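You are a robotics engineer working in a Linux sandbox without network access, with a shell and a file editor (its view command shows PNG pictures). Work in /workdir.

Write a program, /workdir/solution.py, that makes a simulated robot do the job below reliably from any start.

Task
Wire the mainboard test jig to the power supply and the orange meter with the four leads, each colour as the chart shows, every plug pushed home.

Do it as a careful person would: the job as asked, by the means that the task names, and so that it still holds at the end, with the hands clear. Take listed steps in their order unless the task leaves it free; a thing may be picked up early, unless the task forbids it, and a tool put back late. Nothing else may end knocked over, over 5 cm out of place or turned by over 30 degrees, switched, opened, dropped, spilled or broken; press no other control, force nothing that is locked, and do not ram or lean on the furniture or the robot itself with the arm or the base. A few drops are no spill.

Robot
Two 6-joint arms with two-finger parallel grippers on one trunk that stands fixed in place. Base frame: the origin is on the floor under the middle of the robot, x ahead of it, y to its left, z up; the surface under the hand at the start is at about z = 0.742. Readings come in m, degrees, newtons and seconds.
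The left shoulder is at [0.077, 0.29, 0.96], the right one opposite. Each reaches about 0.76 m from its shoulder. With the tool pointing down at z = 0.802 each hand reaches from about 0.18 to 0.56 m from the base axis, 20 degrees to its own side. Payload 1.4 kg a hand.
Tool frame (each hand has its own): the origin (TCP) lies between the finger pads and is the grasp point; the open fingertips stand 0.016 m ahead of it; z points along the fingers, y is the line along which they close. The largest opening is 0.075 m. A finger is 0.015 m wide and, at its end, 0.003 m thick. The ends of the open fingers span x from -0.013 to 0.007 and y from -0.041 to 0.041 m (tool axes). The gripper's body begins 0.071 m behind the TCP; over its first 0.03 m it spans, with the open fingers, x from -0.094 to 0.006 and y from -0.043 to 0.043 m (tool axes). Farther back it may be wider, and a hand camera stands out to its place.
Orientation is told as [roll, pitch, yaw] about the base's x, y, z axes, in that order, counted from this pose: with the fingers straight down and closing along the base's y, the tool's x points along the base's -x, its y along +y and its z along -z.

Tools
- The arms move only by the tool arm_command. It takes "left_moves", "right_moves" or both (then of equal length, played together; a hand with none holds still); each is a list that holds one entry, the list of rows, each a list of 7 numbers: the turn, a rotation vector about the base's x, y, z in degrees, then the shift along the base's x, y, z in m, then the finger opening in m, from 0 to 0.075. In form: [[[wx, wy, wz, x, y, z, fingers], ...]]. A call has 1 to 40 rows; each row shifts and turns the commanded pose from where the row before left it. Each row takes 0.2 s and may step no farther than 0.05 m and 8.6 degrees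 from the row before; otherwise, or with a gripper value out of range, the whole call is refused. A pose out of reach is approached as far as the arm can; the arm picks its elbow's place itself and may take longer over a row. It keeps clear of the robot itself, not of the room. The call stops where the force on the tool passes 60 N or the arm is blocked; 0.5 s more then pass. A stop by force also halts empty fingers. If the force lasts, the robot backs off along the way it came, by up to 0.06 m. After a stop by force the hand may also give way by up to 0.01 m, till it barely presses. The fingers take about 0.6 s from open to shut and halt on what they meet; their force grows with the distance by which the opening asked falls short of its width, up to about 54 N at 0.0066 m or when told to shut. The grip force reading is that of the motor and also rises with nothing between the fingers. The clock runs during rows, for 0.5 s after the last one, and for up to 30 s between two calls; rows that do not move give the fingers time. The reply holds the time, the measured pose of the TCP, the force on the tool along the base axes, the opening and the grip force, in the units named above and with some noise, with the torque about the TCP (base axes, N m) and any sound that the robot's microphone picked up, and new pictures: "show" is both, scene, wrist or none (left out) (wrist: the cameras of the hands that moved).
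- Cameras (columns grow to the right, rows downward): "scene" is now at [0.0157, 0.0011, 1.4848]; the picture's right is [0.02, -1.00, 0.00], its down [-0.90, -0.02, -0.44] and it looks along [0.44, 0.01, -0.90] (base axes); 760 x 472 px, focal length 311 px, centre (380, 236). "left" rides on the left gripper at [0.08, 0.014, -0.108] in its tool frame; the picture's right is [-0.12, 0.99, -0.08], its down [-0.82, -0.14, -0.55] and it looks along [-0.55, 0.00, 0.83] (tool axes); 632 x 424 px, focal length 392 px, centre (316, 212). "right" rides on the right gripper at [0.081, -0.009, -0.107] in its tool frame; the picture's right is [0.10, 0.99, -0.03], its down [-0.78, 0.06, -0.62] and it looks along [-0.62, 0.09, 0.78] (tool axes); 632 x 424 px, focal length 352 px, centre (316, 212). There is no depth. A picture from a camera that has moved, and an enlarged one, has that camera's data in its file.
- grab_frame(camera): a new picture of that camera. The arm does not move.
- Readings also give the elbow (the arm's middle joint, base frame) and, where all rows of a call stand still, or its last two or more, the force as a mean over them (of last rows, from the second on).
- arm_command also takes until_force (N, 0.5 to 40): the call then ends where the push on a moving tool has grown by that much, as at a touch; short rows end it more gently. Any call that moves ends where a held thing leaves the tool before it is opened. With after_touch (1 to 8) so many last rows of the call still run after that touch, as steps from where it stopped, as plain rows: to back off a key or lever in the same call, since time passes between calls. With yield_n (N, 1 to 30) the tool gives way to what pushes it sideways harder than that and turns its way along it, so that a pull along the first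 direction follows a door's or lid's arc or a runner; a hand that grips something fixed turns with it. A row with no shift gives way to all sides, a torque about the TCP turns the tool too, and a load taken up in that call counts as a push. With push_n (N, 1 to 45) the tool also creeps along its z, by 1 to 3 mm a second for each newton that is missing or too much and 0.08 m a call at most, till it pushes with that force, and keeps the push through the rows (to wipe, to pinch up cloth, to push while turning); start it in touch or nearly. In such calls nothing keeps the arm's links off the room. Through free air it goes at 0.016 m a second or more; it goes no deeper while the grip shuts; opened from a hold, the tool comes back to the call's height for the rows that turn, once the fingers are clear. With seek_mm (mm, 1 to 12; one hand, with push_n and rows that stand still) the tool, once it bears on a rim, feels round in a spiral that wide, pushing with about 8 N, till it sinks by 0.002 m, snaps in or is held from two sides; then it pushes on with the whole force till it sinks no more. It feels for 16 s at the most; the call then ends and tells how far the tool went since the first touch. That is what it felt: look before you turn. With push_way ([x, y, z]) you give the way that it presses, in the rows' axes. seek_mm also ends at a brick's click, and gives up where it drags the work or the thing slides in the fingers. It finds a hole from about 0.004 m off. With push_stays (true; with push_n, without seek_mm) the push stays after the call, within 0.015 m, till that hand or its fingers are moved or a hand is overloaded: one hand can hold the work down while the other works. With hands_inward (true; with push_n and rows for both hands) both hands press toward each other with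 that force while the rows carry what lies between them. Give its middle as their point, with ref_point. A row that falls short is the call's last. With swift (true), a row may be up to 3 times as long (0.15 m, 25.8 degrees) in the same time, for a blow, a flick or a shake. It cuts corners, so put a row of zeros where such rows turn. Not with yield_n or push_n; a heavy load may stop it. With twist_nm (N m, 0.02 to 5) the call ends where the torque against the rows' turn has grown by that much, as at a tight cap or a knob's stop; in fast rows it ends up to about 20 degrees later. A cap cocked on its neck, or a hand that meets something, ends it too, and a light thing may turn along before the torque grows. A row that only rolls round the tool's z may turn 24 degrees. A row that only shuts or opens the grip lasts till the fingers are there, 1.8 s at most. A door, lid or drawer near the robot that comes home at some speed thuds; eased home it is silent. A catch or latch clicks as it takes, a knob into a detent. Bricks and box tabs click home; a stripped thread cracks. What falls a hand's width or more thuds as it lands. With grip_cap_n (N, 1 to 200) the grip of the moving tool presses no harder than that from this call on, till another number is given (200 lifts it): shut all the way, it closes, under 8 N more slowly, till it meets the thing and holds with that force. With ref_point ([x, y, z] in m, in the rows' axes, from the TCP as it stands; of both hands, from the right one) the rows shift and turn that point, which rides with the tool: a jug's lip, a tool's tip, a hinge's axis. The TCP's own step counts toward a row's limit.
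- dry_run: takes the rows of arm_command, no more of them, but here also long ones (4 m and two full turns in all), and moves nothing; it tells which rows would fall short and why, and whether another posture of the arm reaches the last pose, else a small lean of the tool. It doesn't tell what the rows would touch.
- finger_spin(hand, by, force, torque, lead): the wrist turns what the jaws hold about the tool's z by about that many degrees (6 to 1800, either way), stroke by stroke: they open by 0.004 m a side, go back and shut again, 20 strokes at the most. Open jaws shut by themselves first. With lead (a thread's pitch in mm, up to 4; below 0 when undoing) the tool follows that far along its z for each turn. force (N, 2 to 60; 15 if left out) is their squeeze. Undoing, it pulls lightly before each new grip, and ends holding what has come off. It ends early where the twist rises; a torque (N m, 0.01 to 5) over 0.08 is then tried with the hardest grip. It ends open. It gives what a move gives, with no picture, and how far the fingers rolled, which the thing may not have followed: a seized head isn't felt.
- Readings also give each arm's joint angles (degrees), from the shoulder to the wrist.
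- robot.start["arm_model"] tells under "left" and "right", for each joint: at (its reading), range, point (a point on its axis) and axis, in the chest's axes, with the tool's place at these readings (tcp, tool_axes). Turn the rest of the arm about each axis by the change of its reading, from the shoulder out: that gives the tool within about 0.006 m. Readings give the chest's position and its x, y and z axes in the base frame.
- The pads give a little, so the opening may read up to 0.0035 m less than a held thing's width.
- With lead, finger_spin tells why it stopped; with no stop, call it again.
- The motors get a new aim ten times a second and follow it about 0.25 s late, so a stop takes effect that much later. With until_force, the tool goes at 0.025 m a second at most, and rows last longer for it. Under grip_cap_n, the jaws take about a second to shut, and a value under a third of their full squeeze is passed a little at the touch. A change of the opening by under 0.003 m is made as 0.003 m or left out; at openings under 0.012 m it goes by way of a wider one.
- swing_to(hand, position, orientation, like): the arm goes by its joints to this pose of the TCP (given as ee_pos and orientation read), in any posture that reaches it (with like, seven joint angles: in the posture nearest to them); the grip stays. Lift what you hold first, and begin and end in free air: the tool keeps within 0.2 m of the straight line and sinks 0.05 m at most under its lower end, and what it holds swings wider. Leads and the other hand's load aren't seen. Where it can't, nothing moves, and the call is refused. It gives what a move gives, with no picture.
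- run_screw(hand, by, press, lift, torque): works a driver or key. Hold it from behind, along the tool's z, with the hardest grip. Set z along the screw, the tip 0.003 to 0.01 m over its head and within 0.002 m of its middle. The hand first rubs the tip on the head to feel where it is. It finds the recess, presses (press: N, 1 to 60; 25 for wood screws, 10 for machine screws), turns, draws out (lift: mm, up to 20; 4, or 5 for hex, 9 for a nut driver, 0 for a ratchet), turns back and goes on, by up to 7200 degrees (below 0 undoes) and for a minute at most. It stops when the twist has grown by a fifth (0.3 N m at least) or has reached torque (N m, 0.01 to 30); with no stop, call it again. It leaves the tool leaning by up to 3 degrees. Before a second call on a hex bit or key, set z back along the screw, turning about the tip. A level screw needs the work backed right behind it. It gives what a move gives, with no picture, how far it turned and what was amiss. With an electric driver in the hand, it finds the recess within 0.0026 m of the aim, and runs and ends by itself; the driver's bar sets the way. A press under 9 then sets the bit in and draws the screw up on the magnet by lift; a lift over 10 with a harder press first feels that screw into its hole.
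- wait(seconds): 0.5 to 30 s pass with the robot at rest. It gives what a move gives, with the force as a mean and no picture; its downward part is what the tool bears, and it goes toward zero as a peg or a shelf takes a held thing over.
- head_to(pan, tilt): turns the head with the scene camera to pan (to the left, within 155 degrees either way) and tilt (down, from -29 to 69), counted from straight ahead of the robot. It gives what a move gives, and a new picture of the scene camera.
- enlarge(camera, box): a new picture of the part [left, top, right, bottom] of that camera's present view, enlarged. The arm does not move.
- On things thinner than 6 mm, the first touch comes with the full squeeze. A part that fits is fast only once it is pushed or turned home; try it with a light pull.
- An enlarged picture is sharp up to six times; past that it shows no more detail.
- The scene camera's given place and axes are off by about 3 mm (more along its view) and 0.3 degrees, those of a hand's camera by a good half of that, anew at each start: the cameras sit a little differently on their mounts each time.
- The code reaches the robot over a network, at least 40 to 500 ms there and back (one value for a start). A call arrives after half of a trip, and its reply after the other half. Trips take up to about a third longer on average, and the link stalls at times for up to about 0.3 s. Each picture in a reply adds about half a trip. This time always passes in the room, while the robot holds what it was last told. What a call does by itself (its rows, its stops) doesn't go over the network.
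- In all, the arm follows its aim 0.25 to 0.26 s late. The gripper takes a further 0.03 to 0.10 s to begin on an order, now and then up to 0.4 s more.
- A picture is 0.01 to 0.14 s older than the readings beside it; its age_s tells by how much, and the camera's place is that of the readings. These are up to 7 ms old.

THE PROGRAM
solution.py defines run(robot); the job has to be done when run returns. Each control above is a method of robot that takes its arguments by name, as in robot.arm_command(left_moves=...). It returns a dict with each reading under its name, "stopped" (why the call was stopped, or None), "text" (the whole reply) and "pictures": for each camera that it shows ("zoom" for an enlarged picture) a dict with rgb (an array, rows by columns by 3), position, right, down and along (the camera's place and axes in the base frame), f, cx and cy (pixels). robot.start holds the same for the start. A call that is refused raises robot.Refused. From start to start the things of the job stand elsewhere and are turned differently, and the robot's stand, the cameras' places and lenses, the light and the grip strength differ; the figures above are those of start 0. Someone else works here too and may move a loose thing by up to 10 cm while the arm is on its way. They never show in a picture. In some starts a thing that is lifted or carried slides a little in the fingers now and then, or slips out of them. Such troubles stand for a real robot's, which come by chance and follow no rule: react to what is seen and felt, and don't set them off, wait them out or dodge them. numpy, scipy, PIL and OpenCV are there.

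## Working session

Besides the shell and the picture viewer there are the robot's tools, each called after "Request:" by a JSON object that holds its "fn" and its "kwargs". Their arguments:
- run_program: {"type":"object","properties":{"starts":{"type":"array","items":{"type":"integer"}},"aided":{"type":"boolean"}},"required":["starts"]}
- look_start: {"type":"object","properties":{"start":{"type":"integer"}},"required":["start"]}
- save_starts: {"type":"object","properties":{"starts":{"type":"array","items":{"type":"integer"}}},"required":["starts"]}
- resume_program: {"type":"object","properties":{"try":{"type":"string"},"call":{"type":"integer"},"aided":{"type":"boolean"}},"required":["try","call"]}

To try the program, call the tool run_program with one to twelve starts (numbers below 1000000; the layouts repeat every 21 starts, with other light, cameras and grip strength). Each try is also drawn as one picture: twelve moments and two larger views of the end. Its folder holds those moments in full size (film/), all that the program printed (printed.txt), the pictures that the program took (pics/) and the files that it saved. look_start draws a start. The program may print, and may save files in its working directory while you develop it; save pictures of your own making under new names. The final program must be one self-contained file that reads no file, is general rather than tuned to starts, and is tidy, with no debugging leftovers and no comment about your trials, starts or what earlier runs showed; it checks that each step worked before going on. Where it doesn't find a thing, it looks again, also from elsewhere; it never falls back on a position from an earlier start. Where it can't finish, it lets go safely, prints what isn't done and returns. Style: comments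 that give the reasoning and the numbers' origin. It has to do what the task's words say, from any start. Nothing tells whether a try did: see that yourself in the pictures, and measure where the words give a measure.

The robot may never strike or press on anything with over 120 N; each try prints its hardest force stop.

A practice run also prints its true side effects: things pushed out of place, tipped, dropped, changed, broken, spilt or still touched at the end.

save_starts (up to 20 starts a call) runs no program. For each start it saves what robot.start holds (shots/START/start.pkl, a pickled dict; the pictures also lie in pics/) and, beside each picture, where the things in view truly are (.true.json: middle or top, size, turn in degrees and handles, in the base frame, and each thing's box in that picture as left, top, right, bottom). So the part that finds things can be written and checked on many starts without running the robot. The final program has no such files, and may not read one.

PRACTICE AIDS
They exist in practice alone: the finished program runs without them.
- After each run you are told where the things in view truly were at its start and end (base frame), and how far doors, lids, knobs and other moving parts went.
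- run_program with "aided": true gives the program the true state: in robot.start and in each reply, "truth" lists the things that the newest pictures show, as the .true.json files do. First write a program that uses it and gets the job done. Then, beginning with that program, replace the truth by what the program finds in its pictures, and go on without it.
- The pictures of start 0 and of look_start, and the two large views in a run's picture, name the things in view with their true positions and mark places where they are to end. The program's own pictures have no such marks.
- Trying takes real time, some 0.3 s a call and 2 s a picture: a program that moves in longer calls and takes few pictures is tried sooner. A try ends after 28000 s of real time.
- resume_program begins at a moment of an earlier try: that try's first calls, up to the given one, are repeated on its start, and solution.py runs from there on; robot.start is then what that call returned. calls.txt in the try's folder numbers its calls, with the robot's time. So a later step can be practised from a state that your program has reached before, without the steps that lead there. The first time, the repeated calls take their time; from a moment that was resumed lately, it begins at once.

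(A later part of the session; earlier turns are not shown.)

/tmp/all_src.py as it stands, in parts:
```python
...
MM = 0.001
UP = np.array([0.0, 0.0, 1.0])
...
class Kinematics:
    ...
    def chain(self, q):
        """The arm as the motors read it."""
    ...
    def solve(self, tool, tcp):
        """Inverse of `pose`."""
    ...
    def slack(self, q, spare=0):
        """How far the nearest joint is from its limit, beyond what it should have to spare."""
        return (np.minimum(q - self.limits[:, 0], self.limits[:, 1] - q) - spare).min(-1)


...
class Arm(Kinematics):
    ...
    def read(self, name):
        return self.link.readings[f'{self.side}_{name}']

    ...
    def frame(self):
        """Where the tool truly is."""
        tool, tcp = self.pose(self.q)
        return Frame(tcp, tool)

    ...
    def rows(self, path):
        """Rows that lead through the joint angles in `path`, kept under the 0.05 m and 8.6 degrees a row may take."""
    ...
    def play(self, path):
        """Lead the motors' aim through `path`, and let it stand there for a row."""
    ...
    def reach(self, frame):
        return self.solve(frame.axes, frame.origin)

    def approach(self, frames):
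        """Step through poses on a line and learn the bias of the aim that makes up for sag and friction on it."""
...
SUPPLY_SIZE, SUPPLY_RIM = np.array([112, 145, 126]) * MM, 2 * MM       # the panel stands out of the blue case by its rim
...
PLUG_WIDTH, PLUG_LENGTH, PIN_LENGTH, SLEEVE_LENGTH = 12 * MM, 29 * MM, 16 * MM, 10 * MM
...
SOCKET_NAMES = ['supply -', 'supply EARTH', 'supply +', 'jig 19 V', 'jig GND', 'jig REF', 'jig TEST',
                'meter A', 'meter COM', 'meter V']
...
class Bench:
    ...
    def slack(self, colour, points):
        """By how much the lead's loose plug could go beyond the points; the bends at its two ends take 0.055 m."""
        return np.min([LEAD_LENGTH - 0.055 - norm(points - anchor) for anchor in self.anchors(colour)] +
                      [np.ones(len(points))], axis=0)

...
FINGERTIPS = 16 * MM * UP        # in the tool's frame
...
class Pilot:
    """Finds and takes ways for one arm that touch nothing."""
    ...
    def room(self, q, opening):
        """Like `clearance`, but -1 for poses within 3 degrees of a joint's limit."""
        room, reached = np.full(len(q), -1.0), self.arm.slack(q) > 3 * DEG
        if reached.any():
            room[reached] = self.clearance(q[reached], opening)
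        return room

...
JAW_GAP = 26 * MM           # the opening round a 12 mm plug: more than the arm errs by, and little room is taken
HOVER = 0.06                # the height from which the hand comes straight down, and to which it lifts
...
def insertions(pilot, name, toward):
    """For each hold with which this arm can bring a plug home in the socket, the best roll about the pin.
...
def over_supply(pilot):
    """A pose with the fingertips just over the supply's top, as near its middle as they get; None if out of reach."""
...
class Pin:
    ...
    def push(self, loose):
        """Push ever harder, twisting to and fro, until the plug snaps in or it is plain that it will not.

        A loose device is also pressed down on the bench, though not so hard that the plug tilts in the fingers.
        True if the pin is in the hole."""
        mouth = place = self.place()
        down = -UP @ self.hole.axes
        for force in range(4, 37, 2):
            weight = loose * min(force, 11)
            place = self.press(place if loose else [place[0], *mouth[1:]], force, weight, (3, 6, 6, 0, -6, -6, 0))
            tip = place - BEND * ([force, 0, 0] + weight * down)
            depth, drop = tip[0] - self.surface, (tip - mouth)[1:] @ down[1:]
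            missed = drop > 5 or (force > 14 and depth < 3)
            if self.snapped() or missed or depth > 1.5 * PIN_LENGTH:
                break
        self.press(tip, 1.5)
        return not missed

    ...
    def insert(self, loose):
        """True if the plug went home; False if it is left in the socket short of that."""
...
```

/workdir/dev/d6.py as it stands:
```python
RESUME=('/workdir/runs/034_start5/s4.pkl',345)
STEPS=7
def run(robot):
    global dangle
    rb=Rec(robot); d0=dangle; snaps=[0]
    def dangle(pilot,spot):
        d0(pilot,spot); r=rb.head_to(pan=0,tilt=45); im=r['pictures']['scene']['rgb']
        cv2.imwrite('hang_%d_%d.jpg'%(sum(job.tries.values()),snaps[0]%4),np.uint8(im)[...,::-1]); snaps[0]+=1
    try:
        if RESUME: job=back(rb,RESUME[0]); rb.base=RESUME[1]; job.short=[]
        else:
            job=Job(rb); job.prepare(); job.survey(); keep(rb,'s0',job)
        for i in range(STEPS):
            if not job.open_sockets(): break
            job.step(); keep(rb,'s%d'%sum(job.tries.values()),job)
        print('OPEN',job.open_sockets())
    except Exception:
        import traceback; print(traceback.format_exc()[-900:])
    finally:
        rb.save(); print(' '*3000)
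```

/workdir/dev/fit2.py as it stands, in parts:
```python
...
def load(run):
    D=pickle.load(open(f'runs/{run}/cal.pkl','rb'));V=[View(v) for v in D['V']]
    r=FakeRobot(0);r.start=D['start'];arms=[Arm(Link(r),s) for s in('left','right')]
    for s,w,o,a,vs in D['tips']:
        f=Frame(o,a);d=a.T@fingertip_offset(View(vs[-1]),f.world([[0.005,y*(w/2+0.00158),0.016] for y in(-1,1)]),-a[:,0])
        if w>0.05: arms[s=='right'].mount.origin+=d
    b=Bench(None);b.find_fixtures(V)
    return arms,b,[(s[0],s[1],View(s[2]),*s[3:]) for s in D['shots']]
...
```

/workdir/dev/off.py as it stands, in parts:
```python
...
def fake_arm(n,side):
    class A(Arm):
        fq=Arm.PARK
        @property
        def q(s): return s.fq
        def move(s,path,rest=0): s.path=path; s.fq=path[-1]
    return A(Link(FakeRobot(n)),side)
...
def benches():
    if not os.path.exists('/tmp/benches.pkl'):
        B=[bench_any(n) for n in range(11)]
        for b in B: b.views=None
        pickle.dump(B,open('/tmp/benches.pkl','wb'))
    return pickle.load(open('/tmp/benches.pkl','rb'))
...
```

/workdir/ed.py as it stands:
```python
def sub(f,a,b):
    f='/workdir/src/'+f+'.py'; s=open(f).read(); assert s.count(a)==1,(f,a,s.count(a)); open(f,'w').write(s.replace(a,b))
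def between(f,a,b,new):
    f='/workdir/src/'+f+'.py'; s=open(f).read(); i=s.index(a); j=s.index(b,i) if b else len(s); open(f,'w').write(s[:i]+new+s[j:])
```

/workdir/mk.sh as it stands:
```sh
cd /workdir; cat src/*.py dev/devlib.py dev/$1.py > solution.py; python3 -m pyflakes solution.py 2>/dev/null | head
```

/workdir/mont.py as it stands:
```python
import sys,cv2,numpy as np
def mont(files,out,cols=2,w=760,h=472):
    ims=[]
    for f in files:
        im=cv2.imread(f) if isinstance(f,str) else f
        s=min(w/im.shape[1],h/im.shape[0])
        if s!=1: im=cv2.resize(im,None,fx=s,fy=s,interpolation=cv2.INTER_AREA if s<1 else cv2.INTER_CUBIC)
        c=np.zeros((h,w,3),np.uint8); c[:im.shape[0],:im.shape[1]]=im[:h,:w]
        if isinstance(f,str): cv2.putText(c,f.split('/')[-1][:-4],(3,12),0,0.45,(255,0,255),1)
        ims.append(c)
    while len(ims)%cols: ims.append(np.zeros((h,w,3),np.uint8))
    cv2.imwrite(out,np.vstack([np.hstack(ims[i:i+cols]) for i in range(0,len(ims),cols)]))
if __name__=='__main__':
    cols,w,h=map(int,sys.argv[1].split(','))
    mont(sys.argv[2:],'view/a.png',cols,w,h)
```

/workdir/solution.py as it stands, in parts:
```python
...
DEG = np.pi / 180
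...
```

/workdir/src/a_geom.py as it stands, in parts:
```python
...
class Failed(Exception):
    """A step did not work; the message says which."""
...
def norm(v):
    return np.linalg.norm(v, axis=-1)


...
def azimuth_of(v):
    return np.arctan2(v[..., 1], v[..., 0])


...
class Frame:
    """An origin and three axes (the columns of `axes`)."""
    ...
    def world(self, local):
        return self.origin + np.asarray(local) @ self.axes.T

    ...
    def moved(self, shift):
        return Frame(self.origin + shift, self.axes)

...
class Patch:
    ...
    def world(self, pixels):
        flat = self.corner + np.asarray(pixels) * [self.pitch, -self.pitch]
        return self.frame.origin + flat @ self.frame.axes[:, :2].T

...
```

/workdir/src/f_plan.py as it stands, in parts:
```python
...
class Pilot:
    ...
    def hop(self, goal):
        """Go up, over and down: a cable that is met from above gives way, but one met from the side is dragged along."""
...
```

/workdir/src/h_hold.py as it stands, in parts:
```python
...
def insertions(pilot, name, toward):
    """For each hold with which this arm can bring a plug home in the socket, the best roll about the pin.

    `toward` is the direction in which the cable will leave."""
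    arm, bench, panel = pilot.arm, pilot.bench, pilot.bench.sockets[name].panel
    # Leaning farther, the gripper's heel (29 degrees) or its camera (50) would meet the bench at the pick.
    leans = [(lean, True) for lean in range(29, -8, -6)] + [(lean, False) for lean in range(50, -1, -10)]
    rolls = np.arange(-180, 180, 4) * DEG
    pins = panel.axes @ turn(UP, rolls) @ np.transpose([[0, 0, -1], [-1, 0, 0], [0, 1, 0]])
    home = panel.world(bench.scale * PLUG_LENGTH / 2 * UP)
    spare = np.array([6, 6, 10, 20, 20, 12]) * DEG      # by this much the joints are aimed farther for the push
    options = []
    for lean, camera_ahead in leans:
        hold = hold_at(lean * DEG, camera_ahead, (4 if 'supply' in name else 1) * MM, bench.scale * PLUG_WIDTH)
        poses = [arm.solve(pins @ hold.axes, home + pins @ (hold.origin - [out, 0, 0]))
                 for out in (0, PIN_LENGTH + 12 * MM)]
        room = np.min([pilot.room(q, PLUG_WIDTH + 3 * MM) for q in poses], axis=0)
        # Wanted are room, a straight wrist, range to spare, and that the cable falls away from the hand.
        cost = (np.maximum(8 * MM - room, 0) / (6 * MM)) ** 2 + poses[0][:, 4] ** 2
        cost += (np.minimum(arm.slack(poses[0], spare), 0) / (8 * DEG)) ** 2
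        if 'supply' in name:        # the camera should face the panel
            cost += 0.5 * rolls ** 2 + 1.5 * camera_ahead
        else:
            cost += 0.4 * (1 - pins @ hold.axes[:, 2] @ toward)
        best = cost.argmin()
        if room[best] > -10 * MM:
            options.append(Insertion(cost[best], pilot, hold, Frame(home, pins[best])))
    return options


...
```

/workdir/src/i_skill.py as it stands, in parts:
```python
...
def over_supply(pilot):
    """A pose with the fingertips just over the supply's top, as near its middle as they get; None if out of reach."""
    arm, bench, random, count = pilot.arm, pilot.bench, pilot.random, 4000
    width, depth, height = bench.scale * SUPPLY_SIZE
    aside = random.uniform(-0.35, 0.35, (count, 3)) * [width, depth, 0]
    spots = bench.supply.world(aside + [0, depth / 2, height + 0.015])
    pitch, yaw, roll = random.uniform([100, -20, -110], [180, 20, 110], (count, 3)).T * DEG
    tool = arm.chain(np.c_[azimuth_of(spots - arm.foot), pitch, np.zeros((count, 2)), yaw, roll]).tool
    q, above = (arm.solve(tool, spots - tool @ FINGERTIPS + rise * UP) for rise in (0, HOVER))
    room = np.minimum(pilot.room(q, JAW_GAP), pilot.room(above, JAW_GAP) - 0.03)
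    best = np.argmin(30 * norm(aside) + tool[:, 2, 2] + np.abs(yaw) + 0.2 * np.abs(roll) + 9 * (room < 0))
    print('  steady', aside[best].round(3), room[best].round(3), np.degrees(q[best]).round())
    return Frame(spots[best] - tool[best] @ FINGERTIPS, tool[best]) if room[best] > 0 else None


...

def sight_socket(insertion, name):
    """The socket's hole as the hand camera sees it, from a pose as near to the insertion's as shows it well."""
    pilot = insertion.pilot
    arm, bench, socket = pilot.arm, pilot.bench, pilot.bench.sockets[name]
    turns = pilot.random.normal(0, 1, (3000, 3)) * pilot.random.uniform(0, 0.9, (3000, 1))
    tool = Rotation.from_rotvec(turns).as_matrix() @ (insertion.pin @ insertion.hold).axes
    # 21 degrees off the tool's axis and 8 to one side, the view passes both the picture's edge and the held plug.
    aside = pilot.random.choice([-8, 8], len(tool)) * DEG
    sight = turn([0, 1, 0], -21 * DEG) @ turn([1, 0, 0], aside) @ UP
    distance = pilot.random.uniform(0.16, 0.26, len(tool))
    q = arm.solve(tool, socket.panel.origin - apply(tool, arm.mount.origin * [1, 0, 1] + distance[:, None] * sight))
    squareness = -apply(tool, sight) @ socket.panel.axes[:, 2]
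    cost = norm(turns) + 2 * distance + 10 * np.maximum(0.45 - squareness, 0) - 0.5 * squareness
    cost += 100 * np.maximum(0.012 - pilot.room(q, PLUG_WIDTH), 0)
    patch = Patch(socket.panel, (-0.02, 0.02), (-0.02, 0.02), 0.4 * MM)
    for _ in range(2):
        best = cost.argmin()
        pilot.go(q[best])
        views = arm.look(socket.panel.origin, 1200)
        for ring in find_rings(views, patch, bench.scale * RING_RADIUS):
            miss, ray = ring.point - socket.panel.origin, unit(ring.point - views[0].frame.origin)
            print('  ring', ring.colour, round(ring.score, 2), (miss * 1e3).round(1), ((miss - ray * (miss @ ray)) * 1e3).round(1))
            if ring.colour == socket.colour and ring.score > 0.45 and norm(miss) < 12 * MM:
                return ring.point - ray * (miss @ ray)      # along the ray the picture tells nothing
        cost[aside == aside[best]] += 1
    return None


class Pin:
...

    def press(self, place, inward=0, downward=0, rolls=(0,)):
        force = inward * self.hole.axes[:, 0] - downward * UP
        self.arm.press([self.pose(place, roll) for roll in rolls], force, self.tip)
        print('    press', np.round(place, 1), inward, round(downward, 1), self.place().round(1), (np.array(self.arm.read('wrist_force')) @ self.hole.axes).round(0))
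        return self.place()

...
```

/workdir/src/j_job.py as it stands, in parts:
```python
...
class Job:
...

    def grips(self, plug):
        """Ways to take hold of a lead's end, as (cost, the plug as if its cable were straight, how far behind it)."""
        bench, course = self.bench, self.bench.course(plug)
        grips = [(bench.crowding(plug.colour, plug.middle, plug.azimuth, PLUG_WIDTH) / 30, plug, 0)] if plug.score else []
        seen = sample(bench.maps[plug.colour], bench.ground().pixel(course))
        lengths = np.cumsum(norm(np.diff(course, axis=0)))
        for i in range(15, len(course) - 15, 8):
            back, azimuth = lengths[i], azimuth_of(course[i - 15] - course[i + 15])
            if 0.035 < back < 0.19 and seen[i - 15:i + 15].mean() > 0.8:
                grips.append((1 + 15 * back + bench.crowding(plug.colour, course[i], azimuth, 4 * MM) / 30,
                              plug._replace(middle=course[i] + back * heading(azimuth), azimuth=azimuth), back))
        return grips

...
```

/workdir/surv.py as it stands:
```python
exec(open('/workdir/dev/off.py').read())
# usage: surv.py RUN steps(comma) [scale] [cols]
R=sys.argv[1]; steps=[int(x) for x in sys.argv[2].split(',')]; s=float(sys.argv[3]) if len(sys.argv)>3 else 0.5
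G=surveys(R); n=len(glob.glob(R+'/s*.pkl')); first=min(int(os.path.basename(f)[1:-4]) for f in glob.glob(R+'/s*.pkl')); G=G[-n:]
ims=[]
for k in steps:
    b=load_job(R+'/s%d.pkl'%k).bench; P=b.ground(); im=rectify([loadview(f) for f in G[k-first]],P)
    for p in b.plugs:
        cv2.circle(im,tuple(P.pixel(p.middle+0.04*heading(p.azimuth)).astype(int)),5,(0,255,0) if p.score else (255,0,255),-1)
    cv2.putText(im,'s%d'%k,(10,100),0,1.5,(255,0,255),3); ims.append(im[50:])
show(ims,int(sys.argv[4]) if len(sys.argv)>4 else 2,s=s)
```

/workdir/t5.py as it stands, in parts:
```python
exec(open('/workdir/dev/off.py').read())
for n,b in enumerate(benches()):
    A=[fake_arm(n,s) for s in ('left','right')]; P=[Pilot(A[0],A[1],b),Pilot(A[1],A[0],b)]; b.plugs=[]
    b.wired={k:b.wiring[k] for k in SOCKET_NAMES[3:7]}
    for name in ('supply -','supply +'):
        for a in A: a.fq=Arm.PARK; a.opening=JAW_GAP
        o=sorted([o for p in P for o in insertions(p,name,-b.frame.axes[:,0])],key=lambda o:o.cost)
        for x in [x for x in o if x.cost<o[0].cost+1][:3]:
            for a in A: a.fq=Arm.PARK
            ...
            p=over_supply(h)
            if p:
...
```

```bash
cd /workdir && cat > /tmp/e.py <<'E'
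import sys; sys.path.insert(0,'/workdir')
from ed import *
sub('i_skill','''    pitch, yaw, roll = random.uniform([100, -20, -110], [180, 20, 110], (count, 3)).T * DEG
''','''    pitch, yaw, roll = random.triangular([100, -20, -60], [100, 0, 0], [170, 20, 60], (count, 3)).T * DEG
''')
E
python3 /tmp/e.py; python3 t5.py | awk '$4=="B50" || $5=="B50" || $1==8' | cut -c1-100; python3 mont.py 2,760,472 shots/8/pics/*scene.png runs/030_start8/film.png; ls runs/030_start8/film
```

```text
1 supply - l B50 0.3  steady [ 0.003 -0.002 -0.   ] -1.03 [ 60.  77.  -0.  78.   0. -25.]
1 supply + l B50 0.2  steady [-0.001  0.001  0.   ] -1.03 [ 61.  77.  -0.  86.   5. -36.]
2 supply - l B50 0.3  steady [ 0.003 -0.002 -0.   ] -1.03 [ 59.  77.  -0.  78.   0. -25.]
2 supply + l B50 0.3  steady [-0.001  0.001  0.   ] -1.03 [ 60.  77.  -0.  86.   5. -36.]
3 supply - l B50 0.4  steady [ 0.002 -0.004 -0.   ] 0.006 [50. 72. 34. -7. -1. -8.]
3 supply + l B50 0.3  steady [ 0.002  0.001 -0.   ] 0.005 [48. 74. 25.  5. -3. 12.]
4 supply - r B50 0.1  steady [0.005 0.001 0.   ] 0.007 [-24.  45.  47.  61.  -5.  37.]
4 supply - l B50 0.2  steady [ 0.002 -0.002  0.   ] 0.006 [38. 56. 36. 38. -0. 20.]
4 supply + r B50 0.2  steady [ 0.006  0.007 -0.   ] 0.01 [-20.  45.  47.  59.   1.   8.]
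4 supply + l B50 0.4  steady [0.019 0.02  0.   ] 0.005 [ 37.  54.  45.  25. -11. -27.]
5 supply - l B50 0.2  steady [ 0.03  -0.008  0.   ] 0.003 [47. 75. 28. -4. -8. 19.]
5 supply - r B50 0.5  steady [-0.005 -0.001 -0.   ] 0.01 [  2.  41.  52.  69.  -5. -17.]
5 supply + l B50 0.1  steady [-0.003  0.003  0.   ] -1.03 [ 52.  76.  -0.  87.  -4. -13.]
5 supply + r B50 0.2  steady [-0.001  0.002 -0.   ] 0.01 [ 4. 35. 64. 56.  5.  1.]
6 supply - l B50 0.4  steady [ 0.003 -0.002 -0.   ] -1.03 [ 60.  77.  -0.  78.   0. -25.]
6 supply + l B50 0.3  steady [ 0.001 -0.002 -0.   ] -1.03 [ 61.  78.  -0.  86.   2. -46.]
7 supply - r B50 0.2  steady [ 0.004 -0.008 -0.   ] 0.005 [-14.  47.  46.  49.  10.  27.]
7 supply - l B50 0.2  steady [-0.002 -0.006 -0.   ] 0.007 [39. 64. 34. 14.  1. -7.]
7 supply + r B50 0.2  steady [-0.001  0.006  0.   ] 0.009 [-13.  51.  39.  51.   4.  -3.]
7 supply + l B50 0.3  steady [ 0.001 -0.002 -0.   ] -1.03 [ 41.  74.  -0.  89.   2. -46.]
8 supply + l A11 2.4  steady [ 0.003 -0.002 -0.   ] -1.03 [ 73.  75.  -0.  80.   0. -25.]
8 supply + l A17 2.5  steady [-0.001  0.001  0.   ] -1.03 [ 74.  75.  -0.  88.   5. -35.]
8 supply + l A5 3.1  steady [ 0.001 -0.002 -0.   ] -1.03 [ 74.  75.  -0.  88.   2. -46.]
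9 supply - l B50 0.1  steady [-0.006  0.005 -0.   ] 0.001 [41. 68. 31. 12. -7. -7.]
9 supply - r B50 0.7  steady [ 0.003 -0.002 -0.   ] 0.0 [-10.  51.  38.  66.   1. -24.]
9 supply + l B50 0.0  steady [0.002 0.01  0.   ] 0.0 [40. 66. 38.  6. -2. 10.]
9 supply + r B50 0.4  steady [-0.002  0.     0.   ] 0.01 [-11.  45.  51.  53.   5.  13.]
10 supply - r B50 0.1  steady [ 0.003 -0.002 -0.   ] 0.009 [  5.  22.  84.  50.   1. -24.]
10 supply + r B50 0.1  steady [ 0.    -0.003  0.   ] 0.01 [ 0. 19. 87. 46. -6. -3.]
10 supply + l B50 0.9  steady [-0.001  0.002 -0.   ] -1.03 [57. 75. -0. 81.  4. -0.]
00_0s.png
01_13s.png
02_37s.png
03_59s.png
04_86s.png
05_117s.png
06_148s.png
07_195s.png
08_237s.png
09_279s.png
10_312s.png
11_375s.png
```

View /workdir/runs/030_start8/film.png

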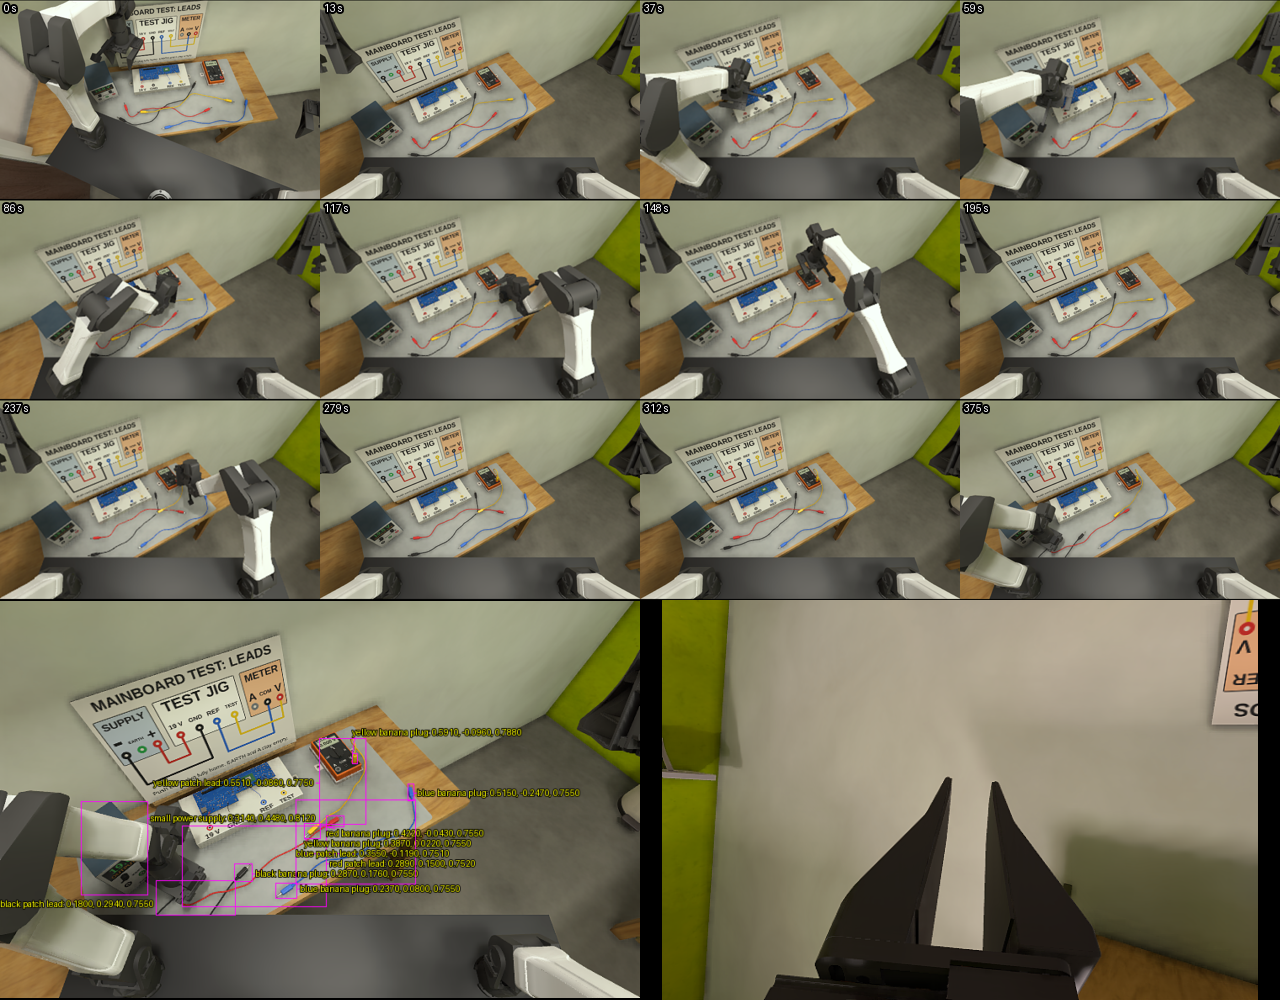

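```bash
cd /workdir && cat > /tmp/e.py <<'E'
import sys; sys.path.insert(0,'/workdir')
from ed import *
sub('h_hold','''        if 'supply' in name:        # the camera should face the panel
            cost += 0.5 * rolls ** 2 + 1.5 * camera_ahead
''','''        if 'supply' in name:        # the camera should face the panel, and the other hand should reach the case
            cost += 0.5 * rolls ** 2 + 1.5 * camera_ahead + 0.7 * (norm(home - pilot.other_arm.foot) > 0.7)
''')
E
python3 /tmp/e.py
sed -i "s#job.short=\[\]#job.short=[]; job.pilots[0].other_arm=job.pilots[1].arm; job.pilots[1].other_arm=job.pilots[0].arm#; s#^STEPS=.*#STEPS=6#" dev/d6.py; bash mk.sh d6
```

```text
(no output)
```

Request:
{"fn": "resume_program", "kwargs": {"try": "034_start5", "call": 345}}

```text
start 5: the program ran to its end; ended at 1079 s after 290 calls; force stops 0; side effects: none; picture: runs/036_start5/film.png
truly, at the start (base frame, m): red patch lead middle [0.395, 0.059, 0.75]; red banana plug middle [0.406, 0.292, 0.751], turned 3.0 degrees; red banana plug middle [0.399, -0.17, 0.755], turned 15.0 degrees; yellow patch lead middle [0.399, -0.018, 0.75]; yellow banana plug middle [0.393, 0.209, 0.751], turned 15.0 degrees; yellow banana plug middle [0.404, -0.249, 0.751], turned 2.0 degrees; black patch lead middle [0.387, 0.134, 0.749]; black banana plug middle [0.34, 0.364, 0.751], turned 10.0 degrees; black banana plug middle [0.435, -0.096, 0.751], turned 13.0 degrees; blue patch lead middle [0.4, -0.094, 0.749]; blue banana plug middle [0.372, 0.137, 0.751], turned -1.0 degrees; blue banana plug middle [0.441, -0.324, 0.751], turned 2.0 degrees; small power supply middle [0.536, 0.316, 0.806], turned -73.0 degrees; orange meter middle [0.537, -0.218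, 0.763], turned -92.0 degrees
truly, at the end (base frame, m): red patch lead middle [0.386, 0.199, 0.794]; red banana plug middle [0.507, 0.171, 0.78], turned 43.0 degrees; red banana plug middle [0.453, 0.259, 0.752], turned 8.0 degrees; yellow patch lead middle [0.385, -0.063, 0.776]; yellow banana plug middle [0.352, -0.254, 0.751], turned -166.0 degrees; yellow banana plug middle [0.5, -0.024, 0.78], turned -63.0 degrees; black patch lead middle [0.425, 0.137, 0.77]; black banana plug middle [0.505, 0.115, 0.781], turned 72.0 degrees; black banana plug middle [0.376, 0.326, 0.751], turned 179.0 degrees; blue patch lead middle [0.398, -0.059, 0.774]; blue banana plug middle [0.292, -0.241, 0.751], turned 81.0 degrees; blue banana plug middle [0.502, 0.032, 0.78], turned -123.0 degrees
```

```bash
cd /workdir; python3 ins.py runs/036_start5; python3 surv.py runs/036_start5 5,6,7,8 0.6
```

```text
== runs/036_start5
supply + red [-0.32 -0.19] None
  stage left 0.82 0 [-0.3165 -0.187  -0.3604 -0.1498] 106 76
   g10.3 <s5@383> supply + red [-0.36 -0.14] ('left', 0.8, ([-0.64,  0.  ,  0.77]))
   g10.3 r0.86[-0.2 -4.5 -1.3]  steady [ 0.    -0.001 -0.   ] -1.03 [ 56.  76.   0.  77.   7. -30.]
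      |t -4 -2 -0 2 3 6 7 7 |s(-1) 8.0 7.3 7.6 7.5 9.0 9.7 10.1 |p(-0.5,-1.3) 11 |uF10/4 11 |t 12
supply +: the plug fell out of the socket.
 <s6@437> supply + red [-0.2  -0.07] ('left', 0.8, ([-0.64,  0.  ,  0.77]))
   g10.3 r0.88[-0.2 -2.2 -1.1]  steady [-0.006  0.006  0.   ] -1.03 [ 53.  76.   0.  84.  -2. -10.]
      |t -3 -2 1 3 4 5 5 |s(-0) 5.4 4.6 5.0 5.4 5.9 6.7 7.6 |p(0.5,-1.4) 8 |uF8/4 8 |t 9
supply +: the plug fell out of the socket.
 <s7@493> supply + red [-0.19 -0.06] None
  stage left 2.7 0.05105464596313764 [-0.1861 -0.0571 -0.2191 -0.0895] 9 11
   g1.1 <s8@530> supply + red [-0.23 -0.09] ('left', 0.8, ([-0.64,  0.  ,  0.77]))
   g10.3 r0.81[ 0.7 -3.2 -0.8]  steady [0.004 0.004 0.   ] -1.03 [53. 76.  0. 79.  4.  2.]
      |t -3 -2 1 3 4 4 4 |s(-0) 4.4 4.4 4.1 4.3 5.0 6.6 7.1 |p(-0.1,-1.6) 7 |uF6/4 8 |t 8
supply +: the plug fell out of the socket.
 <s9@583> supply + red [-0.18 -0.06] ('left', 0.8, ([-0.64,  0.  ,  0.77]))
   g10.3 r0.89[-0.2 -2.3 -0.8]  steady [-0.001 -0.004  0.   ] -1.03 [53. 76.  0. 73.  2. 11.]
      |t -3 -1 1 2 3 3 |s(-0) 3.4 3.2 3.4 3.3 4.3 5.5 6.2 |p(0.1,-2.2) 7 |uF9/4 7 |t 7
supply +: the plug fell out of the socket.
 <s10@635> OPEN ['supply -']
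```

```bash
cd /workdir && cat > /tmp/e.py <<'E'
import sys; sys.path.insert(0,'/workdir')
from ed import *
sub('i_skill','depth > 1.5 * PIN_LENGTH:','depth * MM > 1.5 * PIN_LENGTH:')
E
python3 /tmp/e.py
cat > t6.py <<'E'
exec(open('/workdir/dev/off.py').read())
for n in (5,7,10,8):
    b=benches()[n]
    A=[fake_arm(n,s) for s in ('left','right')]; P=[Pilot(A[0],A[1],b),Pilot(A[1],A[0],b)]; b.plugs=[]
    b.wired={k:b.wiring[k] for k in SOCKET_NAMES[3:7]}
    x=min(insertions(P[0],'supply +',-b.frame.axes[:,0]),key=lambda o:o.cost)
    x.pilot.arm.fq=x.pilot.arm.reach((x.pin@x.hold).moved(-0.03*x.pin.axes[:,0])); pilot=P[1]
    arm, bench, random, count = pilot.arm, pilot.bench, pilot.random, 40000
    width, depth, height = bench.scale * SUPPLY_SIZE
    aside = random.uniform(-0.42, 0.42, (count, 3)) * [width, depth, 0]
    spots = bench.supply.world(aside + [0, depth / 2, height + 0.015])
    pitch, yaw, roll = random.triangular([100, -40, -100], [100, 0, 0], [170, 40, 100], (count, 3)).T * DEG
    tool = arm.chain(np.c_[azimuth_of(spots - arm.foot), pitch, np.zeros((count, 2)), yaw, roll]).tool
    q, above = (arm.solve(tool, spots - tool @ FINGERTIPS + rise * UP) for rise in (0, HOVER))
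    r0=pilot.room(q,JAW_GAP); r1=pilot.room(above,JAW_GAP)
    print(n,(r0>0).sum(),((r0>0)&(r1>0)).sum(),((r0>0)&(r1>0.015)).sum(),((r0>0)&(r1>0.03)).sum())
    for i in np.argsort(-np.where(r0>0,r1,r0))[:3]: print('  ',aside[i],r0[i].round(3),r1[i].round(3),np.degrees(q[i]).round())
E
python3 t6.py
```

```text
5 61 26 15 0
   [ 0.0444 -0.0107 -0.    ] 0.008 0.025 [ 46.  73.  25.   6. -18.  -8.]
   [ 0.0349 -0.016   0.    ] 0.003 0.024 [ 45.  74.  28.  -3. -20.   8.]
   [ 0.0385 -0.0378  0.    ] 0.006 0.024 [ 43.  72.  28.   4. -33.  -1.]
7 236 109 46 5
   [ 0.0445  0.006  -0.    ] 0.008 0.037 [ 25.  69.  36.  -2. -41. -10.]
   [ 0.044   0.0238 -0.    ] 0.003 0.035 [ 28.  70.  30.   7. -33. -30.]
   [0.0458 0.0192 0.    ] 0.007 0.033 [ 26.  72.  27.   7. -38. -15.]
10 2 0 0 0
   [-0.0342 -0.0543  0.    ] -0.001 -0.031 [ 70.  70.  37.  -4.  46. -31.]
   [-0.0452 -0.0316  0.    ] -0.001 -0.034 [ 69.  71.  38.  -9.  35. -38.]
   [-0.0401 -0.0116  0.    ] -0.001 -1.0 [ 68.  80.  16.   7.  34. -38.]
8 0 0 0 0
   [ 0.0307 -0.0222 -0.    ] -0.011 -0.048 [ 73.  74.  32.  -5.   0. -86.]
   [-0.0147 -0.021   0.    ] -0.013 -1.0 [73. 82. 17.  2. 13. 85.]
   [ 0.0051 -0.0226  0.    ] -0.013 -0.047 [ 73.  77.  27.  -4.  -7. -80.]
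```

```bash
cd /workdir && cat > /tmp/e.py <<'E'
import sys; sys.path.insert(0,'/workdir')
from ed import *
between('i_skill','def over_supply','@contextmanager','''def over_supply(pilot):
    """A pose with the fingertips just over the supply's top, as near its middle as they get; None if out of reach."""
    arm, bench, random, count = pilot.arm, pilot.bench, pilot.random, 40000
    width, depth, height = bench.scale * SUPPLY_SIZE
    aside = random.uniform(-0.38, 0.38, (count, 3)) * [width, depth, 0]
    spots = bench.supply.world(aside + [0, depth / 2, height + 0.015])
    pitch, yaw, roll = random.triangular([100, -45, -90], [100, 0, 0], [170, 45, 90], (count, 3)).T * DEG
    tool = arm.chain(np.c_[azimuth_of(spots - arm.foot), pitch, np.zeros((count, 2)), yaw, roll]).tool
    q, above = (arm.solve(tool, spots - tool @ FINGERTIPS + rise * UP) for rise in (0, HOVER))
    cost = 30 * norm(aside) + tool[:, 2, 2] + np.abs(yaw) + 0.2 * np.abs(roll) + 9 * (arm.slack(q) < 3 * DEG)
    for some in np.argsort(cost)[:6000].reshape(-1, 300):
        for best in some[(pilot.room(q[some], JAW_GAP) > 0) & (pilot.room(above[some], JAW_GAP) > 0.01)]:
            print('  steady', aside[best].round(3), np.degrees(q[best]).round())
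            return Frame(spots[best] - tool[best] @ FINGERTIPS, tool[best])
    return None


''')
E
python3 /tmp/e.py; sed -i 's/^            if p:$/            if not p: print()\n            if p:/' t5.py; time python3 t5.py | awk '$5=="B50" || $1==8 || /free/' | cut -c1-100; bash mk.sh d6
```

```text
1 supply - l B50 1.0
1 supply + l B50 0.9
2 supply - l B50 1.0
2 supply + l B50 1.0
3 supply - l B50 1.1  steady [-0.002  0.001  0.   ] [49. 74. 26.  2.  1. 19.]
3 supply + l B50 1.0  steady [-0.  0. -0.] [49. 74. 26.  3. -3. -9.]
4 supply - r B50 0.1  steady [-0.001 -0.     0.   ] [-21.  45.  46.  62.  -3.   2.]
4 supply - l B50 0.2  steady [-0.001  0.002  0.   ] [39. 57. 36. 37.  1. 21.]
4 supply + r B50 0.2  steady [0.001 0.    0.   ] [-22.  40.  58.  50.  -7.  -2.]
4 supply + l B50 0.4  steady [-0.     0.001  0.   ] [37. 57. 37. 43.  2. 79.]
no free way was found for the right arm
5 supply - r B50 0.5  steady [-0.001 -0.     0.   ] [ 1. 33. 68. 53. -3.  2.]
5 supply - l B50 0.9  steady [ 0.014 -0.011 -0.   ] [ 51.  76.  24.  -2.  -8. -19.]
5 supply + r B50 0.2  steady [0.001 0.    0.   ] [-0. 29. 77. 43. -7. -2.]
5 supply + l B50 0.8  steady [ 0.038 -0.001 -0.   ] [ 46.  76.  23.   0. -14.  -3.]
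no free way was found for the right arm
6 supply - l B50 1.1
6 supply + l B50 1.0
7 supply - r B50 0.2  steady [-0. -0.  0.] [-17.  51.  38.  57.   3.  54.]
7 supply - l B50 0.2  steady [ 0.001 -0.     0.   ] [39. 66. 31. 15.  9. 11.]
7 supply + r B50 0.2  steady [-0.001 -0.002 -0.   ] [-14.  44.  54.  39.   1.   0.]
7 supply + l B50 0.3  steady [ 0.012 -0.003 -0.   ] [ 28.  72.  28.   3. -40.   2.]
no free way was found for the right arm
8 supply + l A11 3.1
8 supply + l A17 3.2
8 supply + l A5 3.8
9 supply - r B50 0.7  steady [ 0.  0. -0.] [-11.  44.  52.  55.  -5. -40.]
9 supply - l B50 0.8  steady [ 0.001  0.    -0.   ] [39. 68. 29. 17. -9. 25.]
9 supply + l B50 0.0  steady [ 0.004 -0.001 -0.   ] [41. 66. 33. 15. -4.  9.]
9 supply + r B50 0.4  steady [ 0. -0.  0.] [-13.  50.  41.  63.  -3.   9.]
10 supply - r B50 0.1  steady [-0.001 -0.     0.   ] [ 1. 20. 86. 47. -3.  2.]
10 supply + r B50 0.1  steady [-0.003 -0.002 -0.   ] [ 2. 17. 92. 41.  0.  2.]
10 supply + l B50 0.9
real	0m35.532s
user	0m34.881s
sys	0m0.840s
```

Request:
{"fn": "resume_program", "kwargs": {"try": "034_start5", "call": 345}}

```text
start 5: the program ran to its end; ended at 1180 s after 308 calls; force stops 0; side effects: none; picture: runs/037_start5/film.png
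truly, at the start (base frame, m): red patch lead middle [0.395, 0.059, 0.75]; red banana plug middle [0.406, 0.292, 0.751], turned 3.0 degrees; red banana plug middle [0.399, -0.17, 0.755], turned 15.0 degrees; yellow patch lead middle [0.399, -0.018, 0.75]; yellow banana plug middle [0.393, 0.209, 0.751], turned 15.0 degrees; yellow banana plug middle [0.404, -0.249, 0.751], turned 2.0 degrees; black patch lead middle [0.387, 0.134, 0.749]; black banana plug middle [0.34, 0.364, 0.751], turned 10.0 degrees; black banana plug middle [0.435, -0.096, 0.751], turned 13.0 degrees; blue patch lead middle [0.4, -0.094, 0.749]; blue banana plug middle [0.372, 0.137, 0.751], turned -1.0 degrees; blue banana plug middle [0.441, -0.324, 0.751], turned 2.0 degrees; small power supply middle [0.536, 0.316, 0.806], turned -73.0 degrees; orange meter middle [0.537, -0.218, 0.763], turned -92.0 degrees
truly, at the end (base frame, m): red patch lead middle [0.38, 0.215, 0.773]; red banana plug middle [0.507, 0.171, 0.78], turned 44.0 degrees; red banana plug middle [0.425, 0.302, 0.754], turned -75.0 degrees; yellow patch lead middle [0.385, -0.063, 0.776]; yellow banana plug middle [0.352, -0.254, 0.751], turned -166.0 degrees; yellow banana plug middle [0.5, -0.024, 0.78], turned -63.0 degrees; black patch lead middle [0.423, 0.141, 0.77]; black banana plug middle [0.505, 0.115, 0.781], turned 72.0 degrees; black banana plug middle [0.378, 0.331, 0.751], turned 175.0 degrees; blue patch lead middle [0.398, -0.059, 0.774]; blue banana plug middle [0.292, -0.241, 0.751], turned 81.0 degrees; blue banana plug middle [0.502, 0.032, 0.78], turned -123.0 degrees
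```

```bash
cd /workdir; python3 ins.py runs/037_start5; python3 surv.py runs/037_start5 6,7,8,9 0.6
```

```text
== runs/037_start5
supply + red [-0.32 -0.19] None
  stage left 0.82 0 [-0.3165 -0.187  -0.3604 -0.1498] 106 76
   g10.3 <s5@383> supply + red [-0.36 -0.15] ('left', 0.8, ([-0.64,  0.  ,  0.77]))
   g10.3 r0.9[-0.2 -5.4 -1.1]  steady [ 0.035 -0.007  0.   ] [ 47.  72.  31.  -5. -11.  20.]
  hold 2 [ 1.   0.9 -9.1] [-5.2, -6.3, 5.5]
  hold 8 [ -0.5   1.4 -14.8] [-5.1, -5.6, 12.1]
  hold 16 [ -2.3   0.2 -23.5] [-4.1, -6.2, 22.0]
  [412] heard None stopped stopped in row 3 (right hand): the arm was blocked (hand on something outside); the commanded pose is now the measured one
supply +: the right arm was stopped: stopped in row 3 (right hand): the arm was blocked (hand on something outside); the commanded pose is now the measured one.
 <s6@439> supply + red [-0.2  -0.09] ('left', 0.8, ([-0.64,  0.  ,  0.77]))
   g10.3 r0.91[-0.2 -1.9 -0.9]  steady [ 0.026 -0.015  0.   ] [ 48.  73.  28.  -2. -14.  13.]
  hold 2 [-0.4  1.  -9.8] [-5.3, -6.0, 3.2]
  hold 8 [ -0.5   0.3 -15.2] [-1.6, -1.2, 10.8]
  hold 16 [ -2.2  -0.4 -24.3] [-5.6, -7.6, 20.5]
  [471] heard None stopped stopped in row 3 (right hand): the arm was blocked (hand on something outside); the commanded pose is now the measured one
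supply +: the right arm was stopped: stopped in row 3 (right hand): the arm was blocked (hand on something outside); the commanded pose is now the measured one.
 <s7@499> supply + red [-0.15 -0.07] None
  stage left 2.31 0.03655923554029991 [-0.1529 -0.0746 -0.1952 -0.0746] -2 20
   g1.6 <s8@537> supply + red [-0.2  -0.08] ('left', 0.8, ([-0.64,  0.  ,  0.77]))
   g10.3 r0.88[-0.3 -1. -1.1]  steady [ 0.035 -0.003  0.   ] [48. 75. 26. -2. -9. 15.]
  hold 2 [ 0.7  0.7 -9.9] [-6.1, -6.2, 4.0]
  hold 8 [ -0.1   0.6 -15.5] [-3.7, -3.8, 11.1]
  hold 16 [ -1.9   0.3 -24.6] [-2.8, -3.2, 20.3]
  [566] heard None stopped stopped in row 3 (right hand): the arm was blocked (hand on something outside); the commanded pose is now the measured one
supply +: the right arm was stopped: stopped in row 3 (right hand): the arm was blocked (hand on something outside); the commanded pose is now the measured one.
 <s9@593> supply + red [-0.19 -0.08] ('left', 0.8, ([-0.64,  0.  ,  0.77]))
   g14.9 r0.91[-0.2 -1.9 -1. ]  steady [ 0.033 -0.011  0.   ] [48. 72. 30. -3. -9. 13.]
  hold 2 [ 0.3 -0.2 -9.9] [-3.4, -2.8, 4.4]
  hold 8 [  0.2   0.4 -15.4] [-3.0, -4.0, 10.0]
  hold 16 [ -1.2  -1.2 -24.5] [-4.4, -4.9, 20.0]
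  [625] heard None stopped stopped in row 3 (right hand): the arm was blocked (hand on something outside); the commanded pose is now the measured one
supply +: the right arm was stopped: stopped in row 3 (right hand): the arm was blocked (hand on something outside); the commanded pose is now the measured one.
 <s10@653> OPEN ['supply -']
```

```bash
cd /workdir && cat > /tmp/l.py <<'E'
exec(open('/workdir/dev/off.py').read())
for R,base,rng in (('037_start5',345,range(407,414)),('035_start5',345,range(422,436))):
    log=pickle.load(open('/workdir/runs/%s/log.pkl'%R,'rb')); tot=np.zeros(6); p0=None
    for i in rng:
        n,k,r=log[i-base]; s=list(k)[0][:-6]; rows=np.array(k[s+'_moves'][0])
        if p0 is None: p0=np.array(r[s+'_ee_pos']); continue
        tot+=rows[:,:6].sum(0); print(i,s,len(rows),'rot %.1f'%norm(tot[:3]),'off %.3f'%norm(tot[3:]-(r[s+'_ee_pos']-p0)),r[s+'_wrist_force'])
E
python3 /tmp/l.py; ls runs/037_start5/film
```

```text
408 right 2 rot 0.2 off 0.001 [-1.1, -1.2, 1.2]
409 right 2 rot 2.6 off 0.018 [-5.2, -6.3, 5.5]
410 right 3 rot 10.2 off 0.057 [-5.1, -5.6, 12.1]
411 right 3 rot 20.5 off 0.106 [-4.1, -6.2, 22.0]
412 right 3 rot 30.7 off 0.177 [-3.2, -3.3, 4.3]
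413 right 4 rot 34.8 off 0.149 [-0.6, -1.5, -2.6]
423 left 8 rot 2.9 off 0.011 [-3.0, 0.6, 0.5]
424 left 8 rot 3.4 off 0.013 [-7.3, 0.5, 5.9]
425 left 8 rot 3.8 off 0.016 [-6.0, -0.8, 3.8]
426 left 8 rot 4.3 off 0.018 [-13.9, -1.4, 13.2]
427 left 8 rot 4.8 off 0.022 [-5.2, -1.0, 5.3]
428 left 8 rot 5.4 off 0.023 [-15.8, -1.7, 15.9]
429 left 8 rot 5.9 off 0.026 [-14.7, -2.2, 14.8]
430 left 8 rot 6.4 off 0.028 [-20.8, -2.8, 20.1]
431 left 8 rot 6.9 off 0.030 [-21.6, -2.3, 24.4]
432 left 8 rot 7.5 off 0.032 [-26.6, -2.1, 30.6]
433 left 8 rot 8.0 off 0.034 [-28.7, -2.6, 31.7]
434 left 8 rot 8.5 off 0.035 [-32.1, -3.3, 36.8]
435 left 8 rot 9.0 off 0.046 [-21.5, -0.2, 26.2]
00_664s.png
01_700s.png
02_754s.png
03_794s.png
04_815s.png
05_911s.png
06_918s.png
07_974s.png
08_1026s.png
09_1071s.png
10_1179s.png
11_1180s.png
```

```bash
cd /workdir && cat > /tmp/e.py <<'E'
import sys; sys.path.insert(0,'/workdir')
from ed import *
between('c_arm','    def press(','    def grip','''    def spring(self, q, force, at):
        """The joints are springs: this far they must be aimed beyond q to press with `force` at the tool's point `at`."""
        joints, axes, tool, tcp = self.chain(q)
        return np.cross(axes, tcp + tool @ at - joints) @ force / self.STIFFNESS

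    def press(self, frames, force=np.zeros(3), at=np.zeros(3)):
        """After `approach`, lead the tool through poses while it presses with that force."""
        self.play([q + self.bias + self.spring(q, force, at) for q in map(self.reach, frames)])

''')
between('i_skill','@contextmanager','def sight_socket','''@contextmanager
def holding_supply(pilot):
    """Press the supply down on the bench for the time being, as it slides more easily than a plug goes in.

    Tells whether the arm has got to it."""
    arm = pilot.arm
    try:
        pose = over_supply(pilot)
        pilot.hop(arm.reach(pose.moved(HOVER * UP)))
    except Failed:
        yield False
        return
    arm.approach([pose.moved(share * HOVER * UP) for share in (0.6, 0.3, 0.1)])
    # 20 N, unless that takes an aim so far beyond the hand (over 0.1 m) that the robot deems the arm blocked.
    give = norm(arm.chain(arm.q + arm.spring(arm.q, -UP, FINGERTIPS)).tcp - arm.chain(arm.q).tcp)
    try:
        for share in (0.1, 0.5, 1):
            arm.press([pose.moved(-0.012 * UP)], -share * min(20, 0.095 / give) * UP, FINGERTIPS)
        print('  hold', min(20, 0.095 / give), ((arm.frame().origin - pose.origin) * 1e3).round(1), arm.read('wrist_force'))
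        yield True
    finally:
        print('  held', ((arm.frame().origin - pose.origin) * 1e3).round(1), arm.read('wrist_force'))
        arm.press([pose.moved(share * HOVER * UP) for share in (0, 0.5, 1)])


''')
sub('i_skill','''            return Frame(spots[best] - tool[best] @ FINGERTIPS, tool[best])
    return None
''','''            return Frame(spots[best] - tool[best] @ FINGERTIPS, tool[best])
    raise Failed(f'the {arm.side} arm does not reach the supply')
''')
sub('i_skill',"as near its middle as they get; None if out of reach.","as near its middle as they get.")
E
python3 /tmp/e.py; sed -i "s#^STEPS=.*#STEPS=3#" dev/d6.py; bash mk.sh d6
```

```text
(no output)
```

Request:
{"fn": "resume_program", "kwargs": {"try": "034_start5", "call": 345}}

```text
start 5: the program ran to its end; ended at 965 s after 177 calls; force stops 0; side effects: none; picture: runs/038_start5/film.png
truly, at the start (base frame, m): red patch lead middle [0.395, 0.059, 0.75]; red banana plug middle [0.406, 0.292, 0.751], turned 3.0 degrees; red banana plug middle [0.399, -0.17, 0.755], turned 15.0 degrees; yellow patch lead middle [0.399, -0.018, 0.75]; yellow banana plug middle [0.393, 0.209, 0.751], turned 15.0 degrees; yellow banana plug middle [0.404, -0.249, 0.751], turned 2.0 degrees; black patch lead middle [0.387, 0.134, 0.749]; black banana plug middle [0.34, 0.364, 0.751], turned 10.0 degrees; black banana plug middle [0.435, -0.096, 0.751], turned 13.0 degrees; blue patch lead middle [0.4, -0.094, 0.749]; blue banana plug middle [0.372, 0.137, 0.751], turned -1.0 degrees; blue banana plug middle [0.441, -0.324, 0.751], turned 2.0 degrees; small power supply middle [0.536, 0.316, 0.806], turned -73.0 degrees; orange meter middle [0.537, -0.218, 0.763],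 turned -92.0 degrees
truly, at the end (base frame, m): red patch lead middle [0.407, 0.225, 0.793]; red banana plug middle [0.507, 0.171, 0.78], turned 43.0 degrees; red banana plug middle [0.505, 0.287, 0.777], turned 99.0 degrees; yellow patch lead middle [0.385, -0.063, 0.776]; yellow banana plug middle [0.352, -0.254, 0.751], turned -166.0 degrees; yellow banana plug middle [0.5, -0.024, 0.78], turned -63.0 degrees; black patch lead middle [0.437, 0.184, 0.769]; black banana plug middle [0.505, 0.115, 0.781], turned 71.0 degrees; black banana plug middle [0.473, 0.363, 0.753], turned 121.0 degrees; blue patch lead middle [0.398, -0.059, 0.774]; blue banana plug middle [0.292, -0.241, 0.751], turned 81.0 degrees; blue banana plug middle [0.502, 0.032, 0.78], turned -123.0 degrees
```

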